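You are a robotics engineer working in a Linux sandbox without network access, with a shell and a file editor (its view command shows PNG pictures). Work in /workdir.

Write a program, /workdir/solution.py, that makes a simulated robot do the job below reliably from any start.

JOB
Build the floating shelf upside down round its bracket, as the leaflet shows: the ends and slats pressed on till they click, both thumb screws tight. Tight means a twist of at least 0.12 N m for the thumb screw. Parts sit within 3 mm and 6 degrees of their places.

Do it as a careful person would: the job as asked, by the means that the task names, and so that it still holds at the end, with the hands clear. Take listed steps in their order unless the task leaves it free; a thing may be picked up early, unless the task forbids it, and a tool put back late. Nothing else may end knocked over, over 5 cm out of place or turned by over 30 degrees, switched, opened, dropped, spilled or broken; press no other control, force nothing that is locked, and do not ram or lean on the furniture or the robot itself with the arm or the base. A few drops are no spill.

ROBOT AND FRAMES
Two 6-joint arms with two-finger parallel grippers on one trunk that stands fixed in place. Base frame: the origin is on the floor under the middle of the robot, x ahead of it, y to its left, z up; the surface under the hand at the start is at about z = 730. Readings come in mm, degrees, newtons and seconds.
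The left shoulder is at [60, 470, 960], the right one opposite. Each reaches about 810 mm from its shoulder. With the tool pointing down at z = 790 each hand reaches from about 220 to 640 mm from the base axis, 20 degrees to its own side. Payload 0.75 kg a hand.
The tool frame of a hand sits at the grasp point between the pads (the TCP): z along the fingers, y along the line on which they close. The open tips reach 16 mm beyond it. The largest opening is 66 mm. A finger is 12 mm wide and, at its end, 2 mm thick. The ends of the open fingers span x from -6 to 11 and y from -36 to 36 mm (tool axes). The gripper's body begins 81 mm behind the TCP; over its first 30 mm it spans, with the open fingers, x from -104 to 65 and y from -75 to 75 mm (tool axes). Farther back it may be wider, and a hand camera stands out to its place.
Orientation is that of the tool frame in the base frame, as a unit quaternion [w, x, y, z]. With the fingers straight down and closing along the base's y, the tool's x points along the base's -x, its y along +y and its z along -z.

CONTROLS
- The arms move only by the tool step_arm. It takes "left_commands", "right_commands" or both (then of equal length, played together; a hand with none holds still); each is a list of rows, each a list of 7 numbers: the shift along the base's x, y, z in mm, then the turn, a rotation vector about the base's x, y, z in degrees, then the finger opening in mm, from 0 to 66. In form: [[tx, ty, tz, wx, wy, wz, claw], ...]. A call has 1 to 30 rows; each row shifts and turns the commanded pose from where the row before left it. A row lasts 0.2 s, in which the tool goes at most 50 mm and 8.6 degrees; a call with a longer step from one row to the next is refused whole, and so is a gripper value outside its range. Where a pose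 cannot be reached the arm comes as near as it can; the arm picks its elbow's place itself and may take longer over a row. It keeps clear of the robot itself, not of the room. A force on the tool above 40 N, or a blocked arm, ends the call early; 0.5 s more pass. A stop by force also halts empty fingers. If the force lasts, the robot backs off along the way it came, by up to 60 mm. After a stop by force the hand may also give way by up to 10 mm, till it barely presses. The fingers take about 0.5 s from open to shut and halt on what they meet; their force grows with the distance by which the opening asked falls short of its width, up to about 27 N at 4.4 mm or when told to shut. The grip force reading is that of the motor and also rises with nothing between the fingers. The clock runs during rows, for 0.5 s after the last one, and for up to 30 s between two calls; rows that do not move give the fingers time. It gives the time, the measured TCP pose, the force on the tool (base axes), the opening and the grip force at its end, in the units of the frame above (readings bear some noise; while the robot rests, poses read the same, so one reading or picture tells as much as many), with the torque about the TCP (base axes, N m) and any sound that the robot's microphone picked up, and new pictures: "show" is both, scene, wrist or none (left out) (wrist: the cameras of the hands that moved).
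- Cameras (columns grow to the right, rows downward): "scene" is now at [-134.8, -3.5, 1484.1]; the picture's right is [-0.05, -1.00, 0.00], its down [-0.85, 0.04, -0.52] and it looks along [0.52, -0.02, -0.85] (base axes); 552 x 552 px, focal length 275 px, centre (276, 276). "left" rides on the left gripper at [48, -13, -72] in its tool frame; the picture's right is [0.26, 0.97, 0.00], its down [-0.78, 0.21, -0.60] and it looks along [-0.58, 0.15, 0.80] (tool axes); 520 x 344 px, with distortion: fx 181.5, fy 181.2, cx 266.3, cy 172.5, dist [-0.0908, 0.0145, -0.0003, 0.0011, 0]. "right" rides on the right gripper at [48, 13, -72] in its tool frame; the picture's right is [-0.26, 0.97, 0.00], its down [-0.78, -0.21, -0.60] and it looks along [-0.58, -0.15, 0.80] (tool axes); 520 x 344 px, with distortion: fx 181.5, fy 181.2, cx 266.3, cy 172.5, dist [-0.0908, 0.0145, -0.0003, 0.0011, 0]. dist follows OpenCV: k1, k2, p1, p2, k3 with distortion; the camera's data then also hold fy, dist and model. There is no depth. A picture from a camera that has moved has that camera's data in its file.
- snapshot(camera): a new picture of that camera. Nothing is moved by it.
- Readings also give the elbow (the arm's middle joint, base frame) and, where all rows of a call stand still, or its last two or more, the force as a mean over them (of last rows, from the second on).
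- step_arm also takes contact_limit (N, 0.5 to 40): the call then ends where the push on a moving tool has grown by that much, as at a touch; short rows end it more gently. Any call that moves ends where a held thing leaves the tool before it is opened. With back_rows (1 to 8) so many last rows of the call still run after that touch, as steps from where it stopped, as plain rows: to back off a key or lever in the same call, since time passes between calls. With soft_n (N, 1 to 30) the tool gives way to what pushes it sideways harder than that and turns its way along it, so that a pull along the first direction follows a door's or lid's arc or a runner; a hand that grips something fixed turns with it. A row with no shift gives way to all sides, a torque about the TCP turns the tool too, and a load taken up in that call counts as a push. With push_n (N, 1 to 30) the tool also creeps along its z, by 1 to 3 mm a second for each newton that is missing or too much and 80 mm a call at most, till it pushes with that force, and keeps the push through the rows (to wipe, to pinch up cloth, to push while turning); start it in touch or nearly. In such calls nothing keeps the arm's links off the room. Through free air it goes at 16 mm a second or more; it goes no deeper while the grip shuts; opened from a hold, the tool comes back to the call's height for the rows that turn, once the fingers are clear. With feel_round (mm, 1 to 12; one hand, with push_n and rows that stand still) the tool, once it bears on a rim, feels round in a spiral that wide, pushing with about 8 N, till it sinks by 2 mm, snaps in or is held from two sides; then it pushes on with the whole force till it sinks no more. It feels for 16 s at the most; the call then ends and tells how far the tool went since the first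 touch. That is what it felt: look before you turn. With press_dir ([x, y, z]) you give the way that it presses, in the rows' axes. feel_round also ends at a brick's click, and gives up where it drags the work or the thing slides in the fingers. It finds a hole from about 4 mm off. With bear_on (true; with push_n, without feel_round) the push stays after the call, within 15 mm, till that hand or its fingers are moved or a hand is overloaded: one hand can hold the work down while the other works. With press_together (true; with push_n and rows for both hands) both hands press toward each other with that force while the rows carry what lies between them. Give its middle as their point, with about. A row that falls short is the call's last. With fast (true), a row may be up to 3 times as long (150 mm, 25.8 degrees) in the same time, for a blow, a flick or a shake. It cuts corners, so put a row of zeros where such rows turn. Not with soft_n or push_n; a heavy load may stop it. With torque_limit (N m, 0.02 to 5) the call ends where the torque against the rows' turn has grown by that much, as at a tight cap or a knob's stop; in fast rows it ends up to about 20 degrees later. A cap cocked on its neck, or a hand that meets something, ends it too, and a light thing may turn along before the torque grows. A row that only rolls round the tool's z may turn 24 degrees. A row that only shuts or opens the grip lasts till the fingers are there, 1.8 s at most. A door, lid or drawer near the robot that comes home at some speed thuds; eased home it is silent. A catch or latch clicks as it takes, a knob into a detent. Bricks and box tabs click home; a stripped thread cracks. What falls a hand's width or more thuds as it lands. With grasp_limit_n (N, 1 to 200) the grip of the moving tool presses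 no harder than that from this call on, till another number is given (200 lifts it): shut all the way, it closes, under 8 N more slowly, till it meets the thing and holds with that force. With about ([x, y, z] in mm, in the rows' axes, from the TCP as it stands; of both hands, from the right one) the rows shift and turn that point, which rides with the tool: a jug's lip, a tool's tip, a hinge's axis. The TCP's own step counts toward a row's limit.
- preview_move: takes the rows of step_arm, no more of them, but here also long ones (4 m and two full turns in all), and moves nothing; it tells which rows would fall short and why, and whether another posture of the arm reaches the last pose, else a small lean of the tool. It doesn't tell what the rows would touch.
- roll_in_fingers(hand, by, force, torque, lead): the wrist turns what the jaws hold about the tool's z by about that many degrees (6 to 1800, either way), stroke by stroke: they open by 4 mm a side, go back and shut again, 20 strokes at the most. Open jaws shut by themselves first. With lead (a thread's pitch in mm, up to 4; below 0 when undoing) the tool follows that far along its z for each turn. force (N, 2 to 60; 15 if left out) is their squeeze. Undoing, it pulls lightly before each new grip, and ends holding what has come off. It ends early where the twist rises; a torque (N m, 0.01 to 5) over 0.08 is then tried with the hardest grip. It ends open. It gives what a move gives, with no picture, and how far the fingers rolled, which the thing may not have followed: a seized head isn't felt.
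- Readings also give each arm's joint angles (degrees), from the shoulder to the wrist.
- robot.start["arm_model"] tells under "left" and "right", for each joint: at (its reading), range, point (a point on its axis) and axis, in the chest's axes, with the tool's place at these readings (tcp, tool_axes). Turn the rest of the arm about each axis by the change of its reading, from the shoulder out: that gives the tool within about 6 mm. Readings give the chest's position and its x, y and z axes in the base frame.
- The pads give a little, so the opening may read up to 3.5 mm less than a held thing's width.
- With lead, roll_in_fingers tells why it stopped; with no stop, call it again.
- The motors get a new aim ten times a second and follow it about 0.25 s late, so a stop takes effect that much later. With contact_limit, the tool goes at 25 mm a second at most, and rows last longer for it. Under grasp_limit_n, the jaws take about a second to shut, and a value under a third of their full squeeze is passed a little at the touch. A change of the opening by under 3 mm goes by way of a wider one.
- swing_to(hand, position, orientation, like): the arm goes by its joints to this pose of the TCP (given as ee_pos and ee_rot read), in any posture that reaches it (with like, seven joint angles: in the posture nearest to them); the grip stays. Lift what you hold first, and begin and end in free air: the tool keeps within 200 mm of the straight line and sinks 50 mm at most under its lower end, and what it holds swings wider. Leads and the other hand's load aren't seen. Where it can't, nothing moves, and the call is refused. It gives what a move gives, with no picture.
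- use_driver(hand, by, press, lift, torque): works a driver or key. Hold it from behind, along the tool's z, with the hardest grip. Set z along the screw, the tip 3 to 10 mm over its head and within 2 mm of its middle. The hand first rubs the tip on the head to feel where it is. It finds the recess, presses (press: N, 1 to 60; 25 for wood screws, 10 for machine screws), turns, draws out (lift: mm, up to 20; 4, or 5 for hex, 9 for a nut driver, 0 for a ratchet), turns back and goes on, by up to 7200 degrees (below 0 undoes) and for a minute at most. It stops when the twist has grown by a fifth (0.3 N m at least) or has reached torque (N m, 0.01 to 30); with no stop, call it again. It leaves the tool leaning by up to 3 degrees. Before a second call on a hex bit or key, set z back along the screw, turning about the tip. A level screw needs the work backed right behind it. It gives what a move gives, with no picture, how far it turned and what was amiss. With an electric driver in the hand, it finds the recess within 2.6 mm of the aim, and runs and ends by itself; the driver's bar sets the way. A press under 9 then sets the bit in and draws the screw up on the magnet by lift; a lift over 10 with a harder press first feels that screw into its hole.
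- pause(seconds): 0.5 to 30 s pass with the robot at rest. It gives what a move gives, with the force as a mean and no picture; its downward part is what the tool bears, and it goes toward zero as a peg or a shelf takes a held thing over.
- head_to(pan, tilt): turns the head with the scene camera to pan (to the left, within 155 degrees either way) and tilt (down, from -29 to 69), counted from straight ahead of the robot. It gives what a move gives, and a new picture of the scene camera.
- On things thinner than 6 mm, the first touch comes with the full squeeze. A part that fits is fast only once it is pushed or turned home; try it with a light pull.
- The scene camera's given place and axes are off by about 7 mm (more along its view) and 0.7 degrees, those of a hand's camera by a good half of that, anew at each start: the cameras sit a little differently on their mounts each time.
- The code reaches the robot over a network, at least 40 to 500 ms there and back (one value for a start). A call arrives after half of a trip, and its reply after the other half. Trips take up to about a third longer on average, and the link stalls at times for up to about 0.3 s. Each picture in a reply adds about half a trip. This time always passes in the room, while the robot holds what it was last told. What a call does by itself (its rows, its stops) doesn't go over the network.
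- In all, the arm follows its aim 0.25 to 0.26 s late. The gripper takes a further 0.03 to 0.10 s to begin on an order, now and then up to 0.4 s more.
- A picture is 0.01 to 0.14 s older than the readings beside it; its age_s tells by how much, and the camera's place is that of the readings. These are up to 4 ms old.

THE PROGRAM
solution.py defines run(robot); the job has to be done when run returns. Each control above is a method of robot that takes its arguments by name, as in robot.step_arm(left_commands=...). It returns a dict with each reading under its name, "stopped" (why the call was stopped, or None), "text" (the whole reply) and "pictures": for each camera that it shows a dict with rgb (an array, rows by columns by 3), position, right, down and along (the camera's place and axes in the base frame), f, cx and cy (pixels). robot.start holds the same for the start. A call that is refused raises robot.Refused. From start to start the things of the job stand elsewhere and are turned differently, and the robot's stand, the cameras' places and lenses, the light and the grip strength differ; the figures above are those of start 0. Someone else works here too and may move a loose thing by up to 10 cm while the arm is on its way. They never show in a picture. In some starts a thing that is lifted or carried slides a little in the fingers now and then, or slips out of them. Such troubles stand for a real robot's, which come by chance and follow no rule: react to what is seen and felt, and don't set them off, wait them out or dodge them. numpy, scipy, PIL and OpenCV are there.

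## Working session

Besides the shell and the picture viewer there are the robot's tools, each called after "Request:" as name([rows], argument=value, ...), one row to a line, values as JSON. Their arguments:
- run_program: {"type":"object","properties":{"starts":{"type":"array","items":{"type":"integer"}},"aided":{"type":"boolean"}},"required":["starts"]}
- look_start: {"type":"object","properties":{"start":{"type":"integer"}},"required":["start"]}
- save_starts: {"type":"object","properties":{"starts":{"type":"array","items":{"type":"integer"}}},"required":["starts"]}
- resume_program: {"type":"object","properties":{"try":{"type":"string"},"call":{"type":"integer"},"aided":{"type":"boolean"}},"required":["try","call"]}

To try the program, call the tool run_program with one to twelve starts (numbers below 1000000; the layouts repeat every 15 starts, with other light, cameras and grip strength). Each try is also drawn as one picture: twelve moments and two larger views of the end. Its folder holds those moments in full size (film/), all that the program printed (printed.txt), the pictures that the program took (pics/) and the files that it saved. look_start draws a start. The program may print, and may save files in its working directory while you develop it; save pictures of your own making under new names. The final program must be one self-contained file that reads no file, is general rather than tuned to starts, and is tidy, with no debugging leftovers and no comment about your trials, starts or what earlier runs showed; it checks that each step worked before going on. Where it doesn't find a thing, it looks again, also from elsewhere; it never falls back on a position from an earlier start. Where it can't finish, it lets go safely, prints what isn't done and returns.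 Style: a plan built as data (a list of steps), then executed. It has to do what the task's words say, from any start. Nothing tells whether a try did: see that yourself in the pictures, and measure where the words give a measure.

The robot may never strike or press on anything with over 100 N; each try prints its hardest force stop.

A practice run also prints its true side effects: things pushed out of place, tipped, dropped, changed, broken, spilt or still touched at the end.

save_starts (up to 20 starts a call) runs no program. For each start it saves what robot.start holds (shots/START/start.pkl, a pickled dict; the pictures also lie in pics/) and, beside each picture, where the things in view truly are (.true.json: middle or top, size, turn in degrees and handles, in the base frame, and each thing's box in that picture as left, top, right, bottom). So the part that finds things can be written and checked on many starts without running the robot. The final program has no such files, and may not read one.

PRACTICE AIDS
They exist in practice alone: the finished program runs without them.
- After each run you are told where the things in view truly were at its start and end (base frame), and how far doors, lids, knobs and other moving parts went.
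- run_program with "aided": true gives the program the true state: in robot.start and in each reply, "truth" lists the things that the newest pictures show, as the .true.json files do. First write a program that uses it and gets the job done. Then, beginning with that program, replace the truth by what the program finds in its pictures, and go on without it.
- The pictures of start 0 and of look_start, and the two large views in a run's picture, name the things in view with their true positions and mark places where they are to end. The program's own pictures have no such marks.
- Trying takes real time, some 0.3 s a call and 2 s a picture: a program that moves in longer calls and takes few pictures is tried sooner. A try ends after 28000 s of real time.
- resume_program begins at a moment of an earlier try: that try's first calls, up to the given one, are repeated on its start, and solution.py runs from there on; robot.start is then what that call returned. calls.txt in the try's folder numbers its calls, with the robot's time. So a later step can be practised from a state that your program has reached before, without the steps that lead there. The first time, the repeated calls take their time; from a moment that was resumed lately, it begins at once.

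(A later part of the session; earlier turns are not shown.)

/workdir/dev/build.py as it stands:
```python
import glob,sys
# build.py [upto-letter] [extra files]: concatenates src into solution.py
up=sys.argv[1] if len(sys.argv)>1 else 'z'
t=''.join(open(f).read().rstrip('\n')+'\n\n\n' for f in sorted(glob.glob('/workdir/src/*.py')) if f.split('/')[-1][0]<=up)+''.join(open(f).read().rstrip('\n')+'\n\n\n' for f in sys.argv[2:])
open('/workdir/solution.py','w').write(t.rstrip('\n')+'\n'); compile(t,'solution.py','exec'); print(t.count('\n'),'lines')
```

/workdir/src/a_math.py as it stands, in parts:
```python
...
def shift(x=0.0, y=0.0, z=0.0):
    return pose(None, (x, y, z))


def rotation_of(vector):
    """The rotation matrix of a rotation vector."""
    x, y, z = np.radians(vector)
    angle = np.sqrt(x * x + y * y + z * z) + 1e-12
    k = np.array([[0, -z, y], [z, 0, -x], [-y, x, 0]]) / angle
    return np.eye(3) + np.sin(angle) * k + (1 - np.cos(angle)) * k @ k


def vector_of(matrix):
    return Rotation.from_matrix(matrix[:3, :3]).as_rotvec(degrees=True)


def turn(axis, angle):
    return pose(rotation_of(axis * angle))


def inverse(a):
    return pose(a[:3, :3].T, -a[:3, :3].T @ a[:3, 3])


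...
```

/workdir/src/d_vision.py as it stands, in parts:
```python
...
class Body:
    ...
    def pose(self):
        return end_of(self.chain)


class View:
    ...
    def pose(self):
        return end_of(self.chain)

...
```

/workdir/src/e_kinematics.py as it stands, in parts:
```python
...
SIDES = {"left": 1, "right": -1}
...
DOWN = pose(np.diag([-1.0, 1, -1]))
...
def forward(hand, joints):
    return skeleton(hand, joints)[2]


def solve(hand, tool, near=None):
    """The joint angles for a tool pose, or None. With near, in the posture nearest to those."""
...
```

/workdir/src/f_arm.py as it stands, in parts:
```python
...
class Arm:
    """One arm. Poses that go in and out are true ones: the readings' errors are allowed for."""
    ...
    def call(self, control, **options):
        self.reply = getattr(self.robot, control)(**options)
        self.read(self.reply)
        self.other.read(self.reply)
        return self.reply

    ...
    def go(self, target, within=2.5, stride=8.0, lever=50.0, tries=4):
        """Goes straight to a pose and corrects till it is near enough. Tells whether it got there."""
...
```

```bash
cd /workdir; for s in 1 0 16; do echo == $s; cat runs/013_start$s/dev.txt | cut -c1-330; done; cat dev/lib.py dev/mont.py
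```

```text
== 1
[12 c10]   look 1 l 2.7s [-0.3 -3.9 -1.9  1.6 -0.3 -5.3] 
[22 c12]   look 2 l 0.2s [ 0.4 -1.6 -0.4  0.   0.1  0.1] 
[25 c14]   look 3 l 0.2s [ 0.5 -0.4 -0.6  0.  -0.1 -0. ] 
[30 c16]   look 4 l 0.2s [-0.2  0.5  0.  -0.1  0.1  0.1] 
[30 c16] [ 0.35 -0.01 -0.22 -1.53 -0.56 -3.99 -2.7   0.59  1.07 -0.05  0.03 -0.18  0.27  0.02 -0.06  0.04  0.06]
[40 c25]   look 5 r 3.2s [ 0.1 -2.2 -0.2  1.3  1.3  2.1] 
[46 c27]   look 6 r 0.2s [ 0.7  0.7 -1.4 -0.3 -0.1 -0.1] 
[49 c29]   look 7 r 0.2s [ 0.6 -0.3  0.2  0.2  0.  -0. ] 
[54 c31]   look 8 r 0.1s [ 0.   0.1 -0.1 -0.2  0.2 -0.1] 
[54 c31] [ 0.31  0.06  0.18 -0.45  1.14  2.44  4.58  0.35  2.38 -0.05  0.1  -0.03  0.08 -0.09 -0.08  0.11 -0.02]
[57 c32] rib 60 0.85 left [-24.18   0.    31.24 179.32   0.    15.69]
[64 c36]   look 9 l 0.2s [-0.9  0.9  0.7 -0.  -0.   0.1] rib:0.59/127[-0.  -0.8  0.   0.   0.  -0.1]
[66 c38]   look 10 l 0.3s [ 0.3 -0.4 -0.2 -0.1  0.1  0. ] 
[71 c42] at grasp [-1.03 -0.52  0.05 -0.16 -0.09  0.02] opening 27.00 free 7.50
[73 c43] gripped 11.10 29.40 [-0.19 -0.65 -0.64 -0.23  0.15 -0.23]
[75 c45]   look 11 l 1.6s [-0.1  0.2 -0.3 -0.1  0.   0. ] rib:0.66/148[-0.1  0.1 -1.4  0.1  0.8 -0.4]
[88 c50]   look 12 l 0.5s [-0.  -0.6  0.3  0.2 -0.  -0.2] rib:0.68/146[-0.6  0.3 -0.1  0.8  0.2  0.1] panel:0.75/524[0.7 0.6 0.  0.  0.  0.3]
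[93 c55]   look 13 l 0.2s [-0.3  0.3  0.2  0.  -0.   0. ] rib:0.58/147[-0.1 -0.5 -0.  -0.8  0.2  0. ]
[93 c55] rel [ 0.84 -0.78 13.25 -0.83  0.25  0.1 ]
[94 c56] rel [ 2.2  -1.92 14.39 -0.96  0.02  0.09]
[95 c57] rel [ 0.92 -0.91 10.35 -1.06 -0.1  -0.02]
[96 c58] rel [-0.19 -0.79  7.41 -1.2  -0.21  0.21]
[96 c59]   look 14 l 0.2s [-0.3 -0.1  0.1 -0.  -0.   0. ] rib:0.71/147[-0.1  0.7  0.2  1.1  0.2  0.1]
[96 c59] rel [-0.27  0.27  7.38 -0.1   0.06  0.27]
[99 c60] pushed [ 0.82 -0.68 -0.65 -0.08 -0.32  0.08] [-2.4, 1.9, 8.9]
[99 c61]   look 15 l 2.6s [-0.3  0.1  0.1 -0.1  0.   0. ] rib:0.62/130[-0.   0.2  0.5  0.5 -0.2  0. ] panel:0.75/416[ 0.5 -0.4  0.   0.   0.   0.2]
[99 c61] rel [ 0.31 -0.16 -0.34  0.36 -0.51 -0.11]
[108 c66]   look 16 l 0.2s [ 0.1 -0.1 -0.5  0.  -0.1 -0.2] rib:0.75/112[-0.   0.5 -0.7  1.2  0.1  0.2]
[108 c66] final [ 0.29  0.34 -1.08  1.56 -0.41  0.08]
[108 c66] rib 0 1.73 left [  26.4     0.     29.58   -0.   -155.     -0.  ]
[116 c69]   look 17 l 0.2s [-0.2 -0.1  0.2  0.2 -0.1  0. ] rib:0.78/112[ 0.2 -0.6  0.   0.   0.   0. ]
[119 c72]   look 18 l 0.2s [-0.1  0.  -0.1  0.1  0.   0. ] 
[122 c74] at grasp [ 0.24 -0.18  0.85 -0.14  0.    0.04] opening 23.00 free 4.15
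[123 c75] gripped 10.80 29.30 [-0.28 -0.25  0.26 -0.03 -0.13  0.06]
[125 c77]   look 19 l 0.2s [-0.1  0.2  0.   0.1  0.1 -0. ] rib:0.67/161[ 0.3 -0.  -0.6 -0.6  0.1 -0.8]
[134 c81]   look 20 l 1.3s [-0.2 -0.2  0.5  0.1 -0.2  0.1] rib:0.69/160[ 0.8  0.1 -0.9 -0.1 -1.1  0.2] panel:0.67/453[-0.2  0.4  0.   0.   0.   0.4]
[140 c86]   look 21 l 0.2s [-0.4  0.1  0.1  0.  -0.2 -0. ] rib:0.68/159[-0.   0.2  0.   0.4  0.2  0.2]
[140 c86] rel [-1.55  1.19 15.1   0.41 -0.13  0.12]
[141 c87] rel [-3.09  2.   14.68  0.9   0.36  0.13]
[142 c88] rel [-0.   -2.6   6.1   0.58  0.27  0.36]
[143 c89] rel [ 0.55 -0.79  7.66  0.67  0.38  0.22]
[143 c90]   look 22 l 0.2s [-0.1 -0.   0.1  0.  -0.  -0.1] rib:0.64/159[-0.  -0.   0.1 -0.1  0.1  0.2]
[143 c90] rel [ 0.32 -0.92  7.66  0.61  0.46  0.46]
[146 c91] pushed [-4.93  4.07  3.82  1.89  1.87  0.29] [-5.4, 5.2, 8.5]
[146 c92]   look 23 l 0.7s [-0.4 -0.1 -0.   0.1 -0.1 -0.1] rib:0.70/159[ 0.1 -0.2  0.1 -0.1 -1.  -0. ] panel:0.72/389[0.3 0.4 0.  0.  0.  0. ]
[146 c92] rel [-4.1   4.12  3.7   1.77  0.77  0.29]
[156 c93]   >> step_arm stopped in row 10 (left hand): it sank and bears again, or is held from two sides; the commanded pose is now the measured one the left tool went since the first touch: [-0.1, 1.3, -5.5] | stopped in row 10 (left hand): it sank and bears again, or is held from two sides; the commanded pose is now the measu
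[156 c93] felt [-4.86  3.97 -1.25  2.52  2.37 -0.21] [0.8, -0.3, 3.0]
[156 c94]   look 24 l 1.7s [ 0.   0.   0.1  0.1  0.  -0.1] rib:0.69/137[ 0.6 -0.1  0.1 -0.3 -1.7  0.4] panel:0.70/373[ 3.7 -3.2  0.   0.   0.   0.2]
[156 c94] rel [-0.64  0.54 -1.24  2.26  0.63  0.11]
[164 c99]   look 25 l 0.2s [-0.1 -0.4 -0.3  0.   0.  -0. ] rib:0.62/100[ 0.6  0.1  0.5 -2.1  0.  -0.2]
[164 c99] final [-0.05  0.59 -0.73  0.16  0.68 -0.03]
[164 c99] rib -60 5.14 left [  27.6     0.     34.18   -0.   -145.     -0.  ]
[172 c102]   look 26 l 0.2s [-0.3 -0.1  0.   0.1  0.   0.1] rib:0.71/109[-0.  -0.2  0.   0.   0.  -0.1]
[175 c105]   look 27 l 0.1s [ 0.1 -0.1 -0.1 -0.  -0.1  0.1] 
[179 c109] at grasp [ 1.29 -1.3   0.18 -0.11  0.16  0.14] opening 27.00 free 7.50
[181 c110] gripped 10.90 28.80 [ 1.53 -0.79  0.84  0.07  0.17 -0.05]
[183 c112]   look 28 l 0.2s [-0.2 -0.1  0.1 -0.1 -0.1 -0. ] rib:0.72/151[-0.5 -0.7 -0.6 -0.6  0.3 -0.4]
[193 c116]   look 29 l 1.5s [-0.5 -0.5 -0.   0.1 -0.  -0.1] rib:0.72/150[-0.   0.1 -0.4  0.2  0.2  0.2] panel:0.68/311[-0.9  0.3  0.   0.   0.   0.6]
[198 c121]   look 30 l 0.2s [-0.1  0.   0.2  0.   0.  -0.1] rib:0.66/151[-0.   0.   0.1  0.1  0.1  0.1]
[198 c121] rel [-1.77  1.1  15.38  0.17  0.26  0.27]
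[200 c122] rel [-0.28 -0.5   9.53  0.15  0.04  0.27]
[201 c123] rel [-0.34 -0.61  9.6   0.08  0.01  0.41]
[202 c124] rel [-0.65 -0.04  9.89  0.3   0.15  0.34]
[202 c125]   look 31 l 0.2s [ 0.1  0.1  0.3  0.   0.1 -0. ] rib:0.65/151[-0.   0.2  0.1  0.4  0.1  0. ]
[202 c125] rel [-0.7   0.12  9.79  0.64  0.28  0.34]
[205 c126] pushed [-4.84  4.4   3.84  1.83  1.43  0.22] [-4.7, 6.7, 8.9]
[205 c127]   look 32 l 0.3s [0.1 0.1 0.2 0.1 0.1 0. ] rib:0.71/149[ 0.2 -0.3 -0.2 -0.5 -0.4 -0. ] panel:0.66/305[ 0.3 -0.1  0.   0.   0.   0.1]
[205 c127] rel [-4.56  3.98  3.64  1.17  1.07  0.19]
[216 c128]   >> step_arm stopped in row 10 (left hand): it sank and bears again, or is held from two sides; the commanded pose is now the measured one the left tool went since the first touch: [-2.5, 2.1, -5.7] | stopped in row 10 (left hand): it sank and bears again, or is held from two sides; the commanded pose is now the meas
[216 c128] felt [-3.16  2.38 -1.31  1.68  2.33  0.08] [3.3, -5.3, 1.9]
[216 c129]   look 33 l 0.3s [-0.   0.3  0.2  0.1  0.1  0. ] rib:0.69/131[ 0.4  0.1  0.1  0.1 -1.  -0. ] panel:0.65/292[ 2.2 -2.1  0.   0.   0.   0. ]
[216 c129] rel [-0.64  0.65 -1.32  1.68  1.36  0.06]
[221 c134]   look 34 l 0.2s [-0.1 -0.1 -0.6 -0.  -0.1 -0.1] rib:0.63/91[ 0.2  0.2  0.2 -1.7 -0.3 -0.1]
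[221 c134] final [-0.39  0.84 -1.1   0.01  1.11 -0.01]
== 0
[15 c10]   look 1 l 2.5s [ 1.2  1.9 -1.3  1.4  1.4 -2. ] 
[25 c12]   look 2 l 0.2s [ 0.3 -1.3 -0.5 -0.2 -0.   0.1] 
[28 c14]   look 3 l 0.2s [ 0.  -0.2  0.   0.   0.1 -0. ] 
[33 c16]   look 4 l 0.1s [-0.   0.2 -0.1  0.2  0.2  0.1] 
[33 c16] [ 0.18  0.    0.14 -1.88  0.24 -0.9   3.42  3.84  2.31 -0.05  0.07 -0.06  0.14 -0.09  0.1   0.07  0.03]
[46 c25]   look 5 r 0.6s [ 0.7  3.5 -1.2 -1.6 -0.9  0.8] 
[52 c27]   look 6 r 0.2s [ 0.4  1.7 -0.5  0.  -0.1 -0. ] 
[55 c29]   look 7 r 0.2s [ 0.5  0.4 -0.2 -0.1 -0.1  0. ] 
[60 c31]   look 8 r 0.1s [ 0.4  0.1  0.1  0.   0.1 -0. ] 
[60 c31] [ 0.29 -0.01 -0.08  1.32 -1.25  0.36 -2.89 -4.65  0.62  0.12  0.04  0.17  0.07  0.03  0.    0.07  0.01]
[64 c32] rib 60 2.68 left [  27.6     0.     28.18   -0.   -145.     -0.  ]
[69 c35]   look 9 l 0.1s [ 0.5 -0.3  0.4  0.4  0.1 -0. ] rib:0.72/122[0.2 0.  0.  0.  0.  0.2]
[73 c38]   look 10 l 0.2s [-0.  -0.   0.1  0.  -0.1 -0. ] 
[76 c40] at grasp [-1.04 -0.13 -0.58 -0.    0.04 -0.1 ] opening 27.00 free 7.50
[78 c41] gripped 11.10 27.30 [-1.16  0.36 -0.65 -0.08  0.01  0.13]
[80 c43]   look 11 l 1.6s [ 0.3  0.   0.2  0.1 -0.  -0. ] rib:0.70/153[ 0.1  0.4 -0.9 -0.4 -0.4 -0.1]
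[90 c48]   look 12 l 4.3s [ 0.4  0.3 -0.3  0.1  0.  -0.2] rib:0.67/148[ 0.2  0.3 -1.6 -0.6  1.4  0.2] panel:0.84/441[-0.8  0.4  0.   0.   0.   0.1]
[100 c53]   look 13 l 1.1s [-0.3  0.2  0.  -0.   0.1 -0.1] rib:0.69/149[-0.1 -0.3  0.  -0.4  0.3  0.1]
[100 c53] rel [ 1.05 -0.63 10.24 -0.64  0.11  0.34]
[103 c54] rel [ 0.39  1.23 12.96 -0.29  0.34  0.35]
[104 c55] rel [-0.79  2.7  13.99  0.07  0.59  0.36]
[105 c56] rel [-0.6  -0.62  6.88  0.28  0.62  0.34]
[105 c57]   look 14 l 0.5s [-0.  -0.2  0.1  0.1  0.1  0. ] rib:0.60/148[-0.1  0.4 -0.1  0.7  0.2  0. ]
[105 c57] rel [-0.79 -0.68  6.74  0.84  0.96  0.35]
[109 c58] pushed [-6.09  2.53  1.51  1.86  2.37  0.11] [-8.3, 11.1, 10.7]
[109 c59]   look 15 l 4.4s [-0.  -0.   0.2  0.1  0.   0. ] rib:0.73/146[-0.2 -0.1  0.2 -0.1  0.2  0. ] panel:0.85/431[ 0.7 -0.3  0.   0.   0.   0.2]
[109 c59] rel [-5.88  2.01  1.48  1.69  2.65  0.04]
[122 c64]   look 16 l 0.2s [ 0.1 -0.3 -0.6 -0.  -0.  -0. ] rib:0.77/126[-1.7  0.9 -0.   2.6  1.2 -0.1]
[122 c64] final [-7.56  2.9   1.56  4.33  3.81 -0.06]
[122 c64] rib 0 inf None None
[122 c64] rib -60 inf None None
== 16
[15 c10]   look 1 l 2.6s [ 0.7 -4.  -1.6  1.6 -0.5 -5. ] 
[25 c12]   look 2 l 0.2s [ 0.3 -1.4 -0.4  0.1  0.2  0.1] 
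[29 c14]   look 3 l 0.2s [ 0.6 -0.5 -0.6  0.1 -0.1  0. ] 
[34 c16]   look 4 l 0.2s [-0.3  0.1 -0.   0.   0.   0. ] 
[34 c16] [ 0.14 -0.03 -0.24 -1.48 -0.59 -3.98 -2.92  1.91  0.52 -0.09  0.02 -0.12  0.04 -0.03  0.02  0.    0.01]
[47 c25]   look 5 r 2.6s [ 0.7 -2.3 -0.5  1.1  0.7  1.7] 
[55 c27]   look 6 r 0.1s [ 0.2 -0.9  0.9 -0.4 -0.1  0.2] 
[58 c29]   look 7 r 0.2s [ 0.3  1.4 -0.3 -0.2  0.  -0. ] 
[64 c31]   look 8 r 0.1s [-0.4  0.6 -0.6 -0.  -0.   0. ] 
[64 c31] [-0.08  0.02 -0.1  -0.61  1.29  1.97  1.42  1.43  0.24  0.12  0.17 -0.14  0.29 -0.38 -0.01 -0.01 -0.  ]
[68 c32] rib 60 0.86 left [-24.18   0.    31.24 179.32   0.    15.69]
[75 c36]   look 9 l 0.3s [-0.8 -0.3  0.5  0.1  0.   0. ] rib:0.58/131[-0.3 -0.6  0.   0.   0.  -0.1]
[79 c39]   look 10 l 0.2s [ 0.1 -0.1  0.6  0.1 -0.  -0.1] 
[85 c43] at grasp [-0.34  0.36 -0.84  0.05 -0.04 -0.12] opening 27.00 free 7.50
[87 c44] gripped 10.80 32.60 [-0.12 -0.86 -1.13  0.21  0.13 -0.11]
[89 c46]   look 11 l 1.3s [ 0.   0.1 -0.6 -0.1 -0.   0. ] rib:0.56/160[-1.8  0.4 -2.6 -0.4  2.8 -0.2]
[103 c51]   look 12 l 2.8s [-1.1 -0.2  0.2  0.2  0.1  0.2] rib:0.73/144[ 0.1  0.4  0.   1.4 -0.6 -0.2] panel:0.73/545[-0.3 -0.   0.   0.   0.  -0.1]
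[112 c56]   look 13 l 0.2s [ 0.   0.1 -0.   0.  -0.   0. ] rib:0.72/147[0.1 0.  0.2 0.  0.2 0.1]
[112 c56] rel [-1.18  0.82 10.26  0.53  0.52  0.12]
[114 c57] rel [-0.6   0.16 11.43  0.41  0.4   0.11]
[115 c58] rel [ 0.48 -0.88 13.1   0.18  0.29  0.08]
[117 c59] rel [ 3.88 -4.18 14.24 -0.51 -0.62 -0.09]
[117 c60]   look 14 l 0.2s [-0.1  0.1  0.2  0.   0.1 -0. ] rib:0.73/147[-0.  0.  0.  0.  0.  0.]
[117 c60] rel [ 3.74 -4.16 14.07 -0.47 -0.68 -0.01]
[120 c61] pushed [ 8.04 -7.12  5.24 -1.54 -1.9   0.16] [-1.5, -0.4, 9.0]
[120 c62]   look 15 l 3.3s [-0.3  0.1  0.2  0.  -0.   0. ] rib:0.73/153[-0.1  0.1  0.1 -0.   0.7 -0.1] panel:0.77/455[ 0.5 -0.1  0.   0.   0.  -0. ]
[120 c62] rel [ 7.2  -7.09  5.07 -1.54 -1.19  0.01]
[141 c63]   >> step_arm None the left tool went since the first touch: [-1.1, 0.4, -2.2]
[141 c63] felt [ 7.26 -7.29  2.79 -2.51 -2.55  1.24] [11.5, -10.5, 9.3]
[141 c64]   look 16 l 0.9s [ 0.   0.1 -0.   0.  -0.1  0.1] rib:0.70/147[-0.3 -0.2 -1.8 -0.1  2.1  0.6] panel:0.62/436[ 0.5 -3.6  0.   0.   0.  -0.9]
[141 c64] rel [ 5.7  -4.08  0.98 -2.64 -0.34  2.55]
[151 c70]   look 17 l 0.3s [ 0.3 -0.1 -0.4  0.1  0.1 -0. ] rib:0.11/150[ 1.7 -2.6  1.7 -0.5  0.3  0.7]
[151 c70] final [ 7.53 -6.52  2.76 -3.16 -0.05  3.27]
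[151 c70] rib 0 1.83 left [  26.4     0.     29.58   -0.   -155.     -0.  ]
[161 c73]   look 18 l 0.2s [ 0.  -0.2  0.4  0.4  0.  -0. ] rib:0.84/116[-0.3  0.2  0.   0.   0.   0. ]
[165 c76]   look 19 l 0.1s [ 0.1  0.2 -0.7  0.2  0.  -0. ] 
[170 c79] at grasp [-0.59 -0.47  0.02 -0.12 -0.18  0.07] opening 23.00 free 4.15
[171 c80] gripped 10.90 32.90 [-2.17 -0.78 -2.11  0.09 -0.9   0.22]
[174 c82]   look 20 l 0.2s [-0.1  0.3  0.3  0.1  0.  -0. ] rib:0.65/154[ 2.  -0.6 -0.2 -0.8 -0.9 -0.7]
[184 c86]   look 21 l 0.4s [-0.3  0.6  0.2  0.1 -0.   0.2] rib:0.73/155[ 1.2 -1.  -1.3 -1.4 -3.1  0.3] panel:0.48/404[ 0.4 -0.5  0.   0.   0.   0. ]
[190 c91]   look 22 l 0.2s [-0.1  0.1 -0.2  0.1 -0.   0. ] rib:0.74/154[ 0.1 -0.9  0.  -1.3 -0.2  0. ]
[190 c91] rel [ 1.11 -0.63 12.47 -1.53 -0.39 -0.04]
[193 c92] rel [ 0.99 -0.41 10.35 -1.61 -0.39 -0.02]
[194 c93] rel [ 1.11 -0.5   7.12 -1.8  -0.62  0.14]
[195 c94] rel [ 0.59 -0.12  6.02 -1.8  -0.62  0.14]
[195 c95]   look 23 l 0.2s [ 0.1  0.   0.   0.   0.1 -0. ] rib:0.73/154[ 0.  -0.2  0.1 -0.4 -0.   0. ]
[195 c95] rel [ 0.7  -0.56  6.12 -2.17 -0.55  0.03]
[199 c96] pushed [-1.85  1.24  4.3  -1.9   0.02 -0.37] [-3.9, 4.9, 7.7]
[199 c97]   look 24 l 0.3s [ 0.1  0.   0.   0.1  0.  -0.1] rib:0.73/155[-0.6 -1.5  0.7 -2.1  0.8  0.3] panel:0.48/333[-0.1 -0.2  0.   0.   0.  -0. ]
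[199 c97] rel [-2.67 -0.42  5.06 -4.07  0.85  0.02]
[217 c98]   >> step_arm None the left tool went since the first touch: [0.9, 0.2, -2.8]
[217 c98] felt [-4.49 -0.73  3.   -3.4   2.22  0.29] [2.6, 3.8, 10.3]
[217 c99]   look 25 l 0.6s [-0.  -0.  -0.3  0.1 -0.  -0. ] rib:0.67/131[ 2.   0.4 -0.5  0.3 -4.4 -0.4] panel:0.46/303[ 2.3 -2.7  0.   0.   0.  -0.3]
[217 c99] rel [-0.02 -3.18  2.64 -3.17 -2.19  0.35]
[225 c104]   look 26 l 0.2s [ 0.3 -0.5 -0.  -0.   0.1 -0.3] rib:0.76/111[ 0.7  2.2 -0.9  1.1 -0.2  0.3]
[225 c104] final [ 0.73 -1.06  1.65 -2.11 -2.35  0.71]
[225 c104] rib -60 4.29 left [  27.6     0.     28.18   -0.   -145.     -0.  ]
[234 c107]   look 27 l 0.2s [-0.   0.4  0.2  0.1 -0.1 -0. ] rib:0.86/116[-0.3 -0.1  0.   0.   0.  -0.2]
[238 c110]   look 28 l 0.2s [-0.8 -0.5 -1.3  0.1 -0.2  0. ] 
[242 c112] at grasp [-0.51  0.07  0.77 -0.16 -0.21  0.48] opening 27.00 free 2.88
[244 c113] gripped 10.80 32.90 [ 0.6   0.34  1.83 -0.28 -0.07  0.44]
[246 c115]   look 29 l 0.2s [ 0.5  0.2  0.5 -0.1 -0.  -0. ] rib:0.56/160[ 0.2  0.6 -3.7 -0.9 -2.7 -0.5]
[258 c120]   look 30 l 0.5s [ 0.1 -0.6  0.1  0.2  0.1 -0.3] rib:0.64/163[-0.8  0.2  1.3  0.3  1.9  0.1] panel:0.73/285[6.2 0.7 0.  0.  0.  0.5]
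[264 c125]   look 31 l 0.2s [ 0.7  0.2  0.7  0.3  0.  -0.1] rib:0.72/164[-0.5 -0.1  1.   0.   1.4  0.2]
[264 c125] rel [-0.77 -0.95 12.37 -0.29  1.43  0.47]
[267 c126] rel [-0.96 -1.19 12.76 -0.35  1.41  0.45]
[268 c127] rel [-1.43 -1.04 13.23 -0.32  1.56  0.55]
[269 c128] rel [-2.71  0.06 14.71  0.09  1.87  0.66]
[269 c129]   look 32 l 0.2s [ 0.   0.3  0.2 -0.   0.1 -0.1] rib:0.74/166[ 0.   0.3  0.2  0.4  0.1 -0.1]
[269 c129] rel [-2.66  0.64 14.75  0.61  2.03  0.64]
[273 c130] pushed [-5.81  4.94  3.44  1.62  3.12  0.06] [-4.0, 4.7, 8.3]
[273 c131]   look 33 l 0.6s [ 0.   0.2  0.4  0.1  0.1 -0.1] rib:0.75/162[ 0.4  0.  -0.5 -0.2 -1.4 -0.2] panel:0.71/298[ 0.3 -0.3  0.   0.   0.  -0.1]
[273 c131] rel [-5.48  4.8   2.67  1.46  1.81  0.  ]
[285 c132]   >> step_arm stopped in row 10 (left hand): it sank and bears again, or is held from two sides; the commanded pose is now the measured one the left tool went since the first touch: [-1.6, 3.3, -5.7] | stopped in row 10 (left hand): it sank and bears again, or is held from two sides; the commanded pose is now the meas
[285 c132] felt [-4.82  2.06 -2.29  2.05  3.21 -0.08] [-2.2, 4.0, 1.4]
[285 c133]   look 34 l 0.3s [-0.1  0.1  0.3  0.1  0.  -0. ] rib:0.72/141[ 0.2 -0.2 -0.  -0.5 -1.2  0.1] panel:0.74/284[ 2.8 -1.9  0.   0.   0.  -0. ]
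[285 c133] rel [-1.98  0.06 -2.56  1.53  2.06  0.12]
[293 c138]   look 35 l 0.2s [-0.2 -0.4 -0.7  0.  -0.2 -0.1] rib:0.69/98[ 0.2  0.6 -0.2 -0.4  0.2 -0.2]
[293 c138] final [-1.76  0.71 -2.74  1.12  2.26 -0.1 ]
import glob,pickle,sys,time,os
for _f in sorted(glob.glob('/workdir/src/*.py')): exec(compile(open(_f).read(),_f,'exec'))
np.set_printoptions(precision=2,suppress=True,linewidth=190)
def camT(pic):
    u,_,v=np.linalg.svd(np.stack([pic['right'],pic['down'],pic['along']],1)); return pose(u@v,pic['position'])
def readT(st,h):
    q=st[h+'_ee_rot']; return pose(Rotation.from_quat([*q[1:],q[0]]).as_matrix(),st[h+'_ee_pos'])
def draw(view,bodies=None,s=1.2,rot=True,text='',gamma=1):
    im=cv2.resize(np.ascontiguousarray(view.rgb[...,::-1]),None,fx=s,fy=s,interpolation=cv2.INTER_CUBIC)
    if gamma!=1: im=(255*(im/255.)**gamma).astype(np.uint8)
    for m in gather([view],bodies,2,3 if s>1.5 else 4):
        hit=(m.strength*np.exp(-.5*(m.offsets/.9)**4)).max(1)
        for p,h in zip(m.pixels,hit): cv2.circle(im,tuple(np.int32(((p+.5)*s-.5)*16)),12,(0,255,0) if h>.3 else (255,0,255),-1,cv2.LINE_AA,4)
    if rot and view.rgb.shape[0]!=view.rgb.shape[1]: im=np.ascontiguousarray(im[::-1,::-1])
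    cv2.putText(im,str(text),(4,14),0,.5,(0,255,255),1)
    return im
def sheet(ims,cols,name='/workdir/pics/a.png'):
    h=max(i.shape[0] for i in ims); w=max(i.shape[1] for i in ims)
    W=np.zeros((h*((len(ims)+cols-1)//cols),w*cols,3),np.uint8)
    for k,i in enumerate(ims): W[k//cols*h:k//cols*h+i.shape[0],k%cols*w:k%cols*w+i.shape[1]]=i
    cv2.imwrite(name,W)
def survey(s): return [e for e in pickle.load(open(glob.glob(f'/workdir/runs/00[67]_start{s}/log.pkl')[0],'rb')) if 'pic' in e]
def truths(L):
    th={}
    for e in L:
        for x in e['truth'] or []: th[(x['name'],tuple(x['centre']))]=x
    return list(th.values())
def true_bodies(th):
    B=[]
    for x in th:
        c=x['centre']; n=x['name']; z=x['foot_top_z'][0]; k=None
        if x['tilt']: continue
        if 'rib' in n: k='RIB',shift(c[0],c[1],z)@turn(Z,x['yaw']+90)
        if 'spar' in n: k='SPAR',shift(c[0],c[1],z)@turn(Z,x['yaw'])
        if 'end piece' in n: k='END',shift(c[0],c[1],z)@turn(Z,x['yaw']+90)
        if 'slat' in n: k=('DRILLED' if 'drill' in n and 'DRILLED' in globals() else 'SLAT'),shift(c[0],c[1],z)@turn(Z,x['yaw'])
        if 'panel' in n: k='PANEL',shift(c[0],c[1],z)@turn(Z,x['yaw']+90)
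        if 'board' in n: k='BOARD',shift(c[0],c[1],739)@turn(Z,x['yaw']+90)
        if 'bracket' in n and 'BRACKET' in globals(): k='BRACKET',shift(c[0],c[1],z)@turn(Z,x['yaw']+90)
        if 'screw' in n and 'SCREW' in globals(): k='SCREW',shift(c[0],c[1],z)
        if k: b=Body(globals()[k[0]],[Link(k[1])]); b.name=k[0]; B.append(b)
    return B
MOUNTS=pickle.load(open('/workdir/dev/mounts.pkl','rb'))
def hand_view(e,s,B,mount=None):
    h=e['cam']; t=Link(readT(e['state'],h)); w=e['state'][h+'_gripper_width']
    v=View(e['pic'],[t,mount or Link(MOUNTS[s,h])],B+[Body(FINGER,[t,Link(finger_pose(sd,w))],1.0) for sd in (-1,1)]); v.tool=t; v.read=t.value; v.h=h; v.q=np.delete(e['state'][h+'_joint angles'],2); return v
def ortho(v,T,ur,vr,s=4,grid=10,gamma=1,text=''):
    U,W=np.meshgrid(np.arange(ur[0],ur[1],1/s),np.arange(vr[1],vr[0],-1/s)); P=carry(inverse(v.pose)@T,np.stack([U,W,0*U],-1))
    uv=v.project(P).astype(np.float32); uv[P[...,2]<10]=-9
    im=cv2.remap(np.ascontiguousarray(v.rgb[...,::-1]),uv,None,cv2.INTER_CUBIC); im=(255*(im/255.)**gamma).astype(np.uint8)
    for u in range(int(np.ceil(ur[0]/grid))*grid,int(ur[1]),grid):
        x=int(round((u-ur[0])*s)); im[::3,x]=(255,0,0) ; 
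        if u%(2*grid)==0: cv2.putText(im,str(u),(x+1,im.shape[0]-3),0,.35,(0,0,255))
    for w in range(int(np.ceil(vr[0]/grid))*grid+0,int(vr[1]),grid):
        y=min(int(round((vr[1]-w)*s)),im.shape[0]-1); im[y,::3]=(255,0,0)
        if w%(2*grid)==0: cv2.putText(im,str(w),(1,y-1),0,.35,(0,0,255))
    cv2.putText(im,str(text),(30,12),0,.45,(0,255,255))
    return im
def plot(series,w=400,h=260,title='',xr=None,yr=None,lines=True):
    im=np.full((h,w,3),255,np.uint8); X_=np.concatenate([s[0] for s in series]); Y_=np.concatenate([s[1] for s in series])
    x0,x1=xr or (X_.min(),X_.max()+1e-9); y0,y1=yr or (Y_.min(),Y_.max()+1e-9)
    f=lambda x,y:(int(40+(x-x0)/(x1-x0)*(w-50)),int(h-20-(y-y0)/(y1-y0)*(h-40)))
    for v in np.linspace(y0,y1,5): cv2.line(im,f(x0,v),f(x1,v),(220,220,220)); cv2.putText(im,'%.2f'%v,(0,f(x0,v)[1]+3),0,.35,(0,0,0))
    for v in np.linspace(x0,x1,5): cv2.putText(im,'%.1f'%v,(f(v,y0)[0]-15,h-5),0,.35,(0,0,0))
    for k,s in enumerate(series):
        c=[(255,0,0),(0,0,255),(0,160,0),(200,0,200),(0,160,200),(100,100,100),(200,160,0),(0,0,0)][k%8]; P=[f(x,y) for x,y in zip(*s)]
        for a,b in zip(P,P[1:]):
            if lines: cv2.line(im,a,b,c,1,cv2.LINE_AA)
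        for a in P: cv2.circle(im,a,2,c,-1)
    cv2.putText(im,title,(45,12),0,.45,(0,0,0)); return im
import sys
from PIL import Image, ImageDraw
# usage: mont.py out cols scale rot files...
out,cols,scale,rot=sys.argv[1],int(sys.argv[2]),float(sys.argv[3]),int(sys.argv[4]); fs=sys.argv[5:]
ims=[]
for f in fs:
    crop=None
    if ':' in f:
        f,c=f.split(':'); crop=tuple(map(int,c.split(',')))
    im=Image.open(f).convert('RGB')
    if crop: im=im.crop(crop)
    if rot: im=im.rotate(rot,expand=True)
    im=im.resize((int(im.width*scale),int(im.height*scale)),Image.BICUBIC)
    ImageDraw.Draw(im).text((3,3),f.split('/')[-1],fill=(255,255,0))
    ims.append(im)
w=max(i.width for i in ims); h=max(i.height for i in ims)
W=Image.new('RGB',(w*cols,h*((len(ims)+cols-1)//cols)))
for k,i in enumerate(ims): W.paste(i,((k%cols)*w,(k//cols)*h))
W.save(out)
```

```bash
cd /workdir; for f in x3 x4 x5; do echo "== $f"; cat dev/$f.py; done; ls runs/012_start0 runs/011_start0 runs/010_start0 runs/009_start0; head -50 runs/012_start0/printed.txt | cut -c1-250; head -5 runs/013_start1/calls.txt | cut -c1-400
```

```text
== x3
import pickle,os
np.set_printoptions(precision=2,suppress=True,linewidth=190)
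def run(robot):
    arms={h:Arm(robot,h) for h in SIDES}; arms['left'].other=arms['right']; arms['right'].other=arms['left']
    rng=np.random.default_rng(0); a=arms['left']
    arms['right'].go(shift(260,-520,1000)@DOWN,20,40)
    for base in (shift(400,160,860)@DOWN, shift(500,60,850)@turn(Y,-30)@DOWN, shift(340,330,850)@turn(Z,70)@DOWN):
        a.go(base,5,35)
        for k in range(7):
            T=moved(a.pose,(0,0,-12)) if k%3==2 else base@twist(rng.normal(size=6)*[1.5,1.5,1.5,.5,.5,.5]); out=[]
            for i in range(6):
                a.follow(a.line(T,4)); out.append((a.pose-T)[:3,3].round(1).tolist()+[round(norm(gap(a.pose,T)[3:]),2)])
                if a.miss(T)<.4: break
            print(k,*[str(o).replace(' ','') for o in out])
        print(a.play)
== x4
import pickle,os
def run(robot):
    arms={h:Arm(robot,h) for h in SIDES}; arms['left'].other=arms['right']; arms['right'].other=arms['left']
    rng=np.random.default_rng(int(os.getcwd().split('start')[-1])); a=arms['left']; log=[]
    arms['right'].go(shift(260,-520,1000)@DOWN,20,40)
    a.go(shift(470,90,850)@turn(Y,-22)@DOWN,5,35); c0=a.aim.copy(); u=np.zeros(6); d=np.ones(6)
    for k in range(130):
        n=(1,4)[k//13%2]; flip=rng.random(6)<.25; d=np.where(flip,-d,d)
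        step=d*(rng.choice([0,.03,.06,.12,.25],6)*[1,1,1.3,1.5,1.5,1.5]+flip*PLAY*2*.85)
        q=a.joints; c=a.aim; a.send([c+step*(i+1)/n for i in range(n)]); log.append(dict(n=n,flip=flip,step=step,q0=q,q1=a.joints,c=a.aim,t=a.reply['t']))
    pickle.dump(log,open('log.pkl','wb'))
== x5
import pickle,os
def run(robot):
    arms={h:Arm(robot,h) for h in SIDES}; arms['left'].other=arms['right']; arms['right'].other=arms['left']
    a=arms['left']; log=[]
    a.go(shift(420,160,850)@DOWN,5,35); a.send([],rest=8); E=np.eye(6)
    for tag,steps in (('j5',[E[5]*.1]*20),('j4',[E[4]*.07]*20),('j0',[E[0]*.03]*20),('j5+j1',[E[5]*.1+E[1]*.5*(-1)**k for k in range(16)]),('j1',[E[1]*.5*(-1)**k for k in range(10)]),('j5big',[E[5]*1.0]*10)):
        q0=a.joints; c0=a.aim; out=[]
        for s in steps: a.send([a.aim+s]); out.append(np.r_[a.joints-q0])
        out=np.array(out); print(tag)
        for j in range(6): 
            if abs(out[:,j]).max()>.02: print('  ',j,' '.join('%d'%round(100*x) for x in out[:,j]))
runs/009_start0:
calls.txt
film
film.png
log.pkl
pics
printed.txt
solution.py

runs/010_start0:
calls.txt
film
film.png
pics
printed.txt
solution.py

runs/011_start0:
calls.txt
film
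film.png
log.pkl
pics
printed.txt
solution.py

runs/012_start0:
calls.txt
film
film.png
pics
printed.txt
solution.py
j5
   0 1 3 0 0 1 1 1 4 4 4 4 5 5 5 4 4 6 7 7 6
   1 2 2 4 6 7 8 9 11 13 14 17 18 18 19 19 21 27 26 29 26
   2 -2 1 -3 -8 -10 -13 -12 -15 -19 -21 -26 -28 -28 -27 -25 -29 -40 -38 -43 -35
   3 0 0 10 10 10 10 10 1 1 1 1 2 2 2 2 3 -5 -5 -5 12
   4 0 -3 6 10 11 12 10 20 22 23 25 26 26 24 22 40 54 53 55 32
   5 1 72 64 53 53 54 88 106 106 107 107 142 142 142 141 175 180 193 193 207
j4
   0 0 -1 -2 0 3 4 -2 0 0 0 0 0 -1 0 0 0 -1 -1 0 -2
   1 1 0 3 4 11 10 1 13 14 13 12 11 11 12 12 13 18 20 17 16
   2 1 3 3 3 -6 -4 28 14 14 16 19 24 27 25 25 25 23 24 31 34
   3 0 0 2 2 -6 -6 3 -1 -1 -1 -1 -1 -1 -6 -6 -6 -5 -5 -5 0
   4 -1 -4 10 9 20 19 3 46 45 44 42 38 36 78 78 76 90 87 82 129
   5 0 -1 -3 -1 17 18 8 12 12 13 12 12 11 3 3 3 2 2 3 -2
j0
   0 -3 -3 1 5 14 16 19 19 19 21 31 32 34 43 44 44 46 46 53 52
   1 -4 -1 4 -2 0 0 0 -2 -2 -2 -4 -6 -3 -4 -1 2 2 3 1 3
   2 5 0 -7 3 2 4 6 11 11 10 12 14 9 9 2 -5 -6 -11 -8 -15
   3 8 8 0 -9 -9 -9 -9 -9 -9 -9 -9 -9 -9 -8 -8 -8 -8 -8 0 9
   4 -9 -8 3 -9 -9 -12 -14 -17 -17 -15 -15 -16 -14 -13 -8 -4 -4 0 -9 3
   5 -7 -7 1 21 29 32 34 23 23 25 35 36 38 47 47 48 50 50 30 14
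j5+j1
   0 1 3 8 11 7 5 8 14 9 14 17 15 16 19 20 22
   1 2 3 0 7 5 9 4 6 7 8 9 14 16 16 19 20
   2 -2 -2 6 -8 -2 -1 17 17 16 15 14 6 4 4 2 -1
   3 0 -10 -10 1 9 10 2 -16 -7 -5 -13 -13 -13 -13 -21 -20
   4 0 -9 -14 1 -12 -17 -21 -22 -14 -15 -6 -3 -3 -3 6 7
   5 1 7 12 33 26 69 76 89 69 142 138 147 148 151 155 203
j1
   0 1 3 2 3 3 -1 0 -3 -2 -5
   1 -2 0 3 0 0 9 3 7 2 6
   2 8 2 -4 2 2 -12 -4 -9 5 0
   3 16 10 18 8 8 10 8 10 16 18
   4 -24 5 -1 -11 -11 10 -8 9 -25 -8
   5 5 -2 -7 -1 -1 -5 -4 -7 -9 -13
j5big
   0 5 2 7 6 8 7 12 11 14 8
   1 2 -5 -4 -4 -8 1 -4 -4 -7 -5
   2 -1 11 6 6 16 0 8 8 13 8
   3 -17 -6 -22 -20 -28 -24 -31 -29 -38 -26
   4 1 -14 -8 -8 -21 2 -7 -7 -15 -7
   5 69 188 303 382 481 568 704 806 893 974
1 2.1 s step_arm
2 5.9 s step_arm
3 8.4 s step_arm
4 9.6 s step_arm
5 9.7 s snapshot
```

```bash
cd /workdir; cat > dev/x7.py <<'EOF'
import pickle,os
def run(robot):
    arms={h:Arm(robot,h) for h in SIDES}; arms['left'].other=arms['right']; arms['right'].other=arms['left']
    S=int(os.getcwd().split('start')[-1]); rng=np.random.default_rng(S); h=('left','right')[S%2]; a=arms[h]; s=SIDES[h]; log=[]
    a.other.go(shift(260,-520*s,1000)@DOWN,20,40)
    for n,T in enumerate((shift(400,160*s,850)@DOWN, shift(480,40*s,850)@turn(Z,-45*s)@turn(Y,-25)@DOWN, shift(340,330*s,850)@turn(Z,70)@DOWN,shift(430,60*s,860)@turn(Z,-45*s)@turn(Y,-12)@turn(Z,-45*s)@DOWN)):
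        a.go(T,5,35); C=forward(h,a.aim); c0=a.aim.copy(); d=np.ones(6); c=c0.copy()
        for k in range(36):
            flip=rng.random(6)<.3; d=np.where(flip,-d,d); d=np.where(abs(c-c0)>3.2,-np.sign(c-c0),d)
            want=forward(h,c+d*rng.choice([.1,.3,.6,1.2],6)*[.5,1.5,1,1,1,1])
            step=np.r_[want[:3,3]-C[:3,3],vector_of(want@inverse(C))].round(1)
            C=pose(rotation_of(step[3:])@C[:3,:3],C[:3,3]+step[:3]); c=solve(h,C,c)
            r=a.call('step_arm',**{h+'_commands':[[*map(float,step),66.]]+[[0]*6+[66.]]*4})
            log.append(dict(n=n,h=h,c=c,q=a.joints,r={k:v for k,v in r.items() if k not in('pictures','truth')}))
        a.aim=c
    pickle.dump(log,open('log.pkl','wb')); print(r['text'])
EOF
python dev/build.py f dev/x7.py
```

```text
735 lines
```

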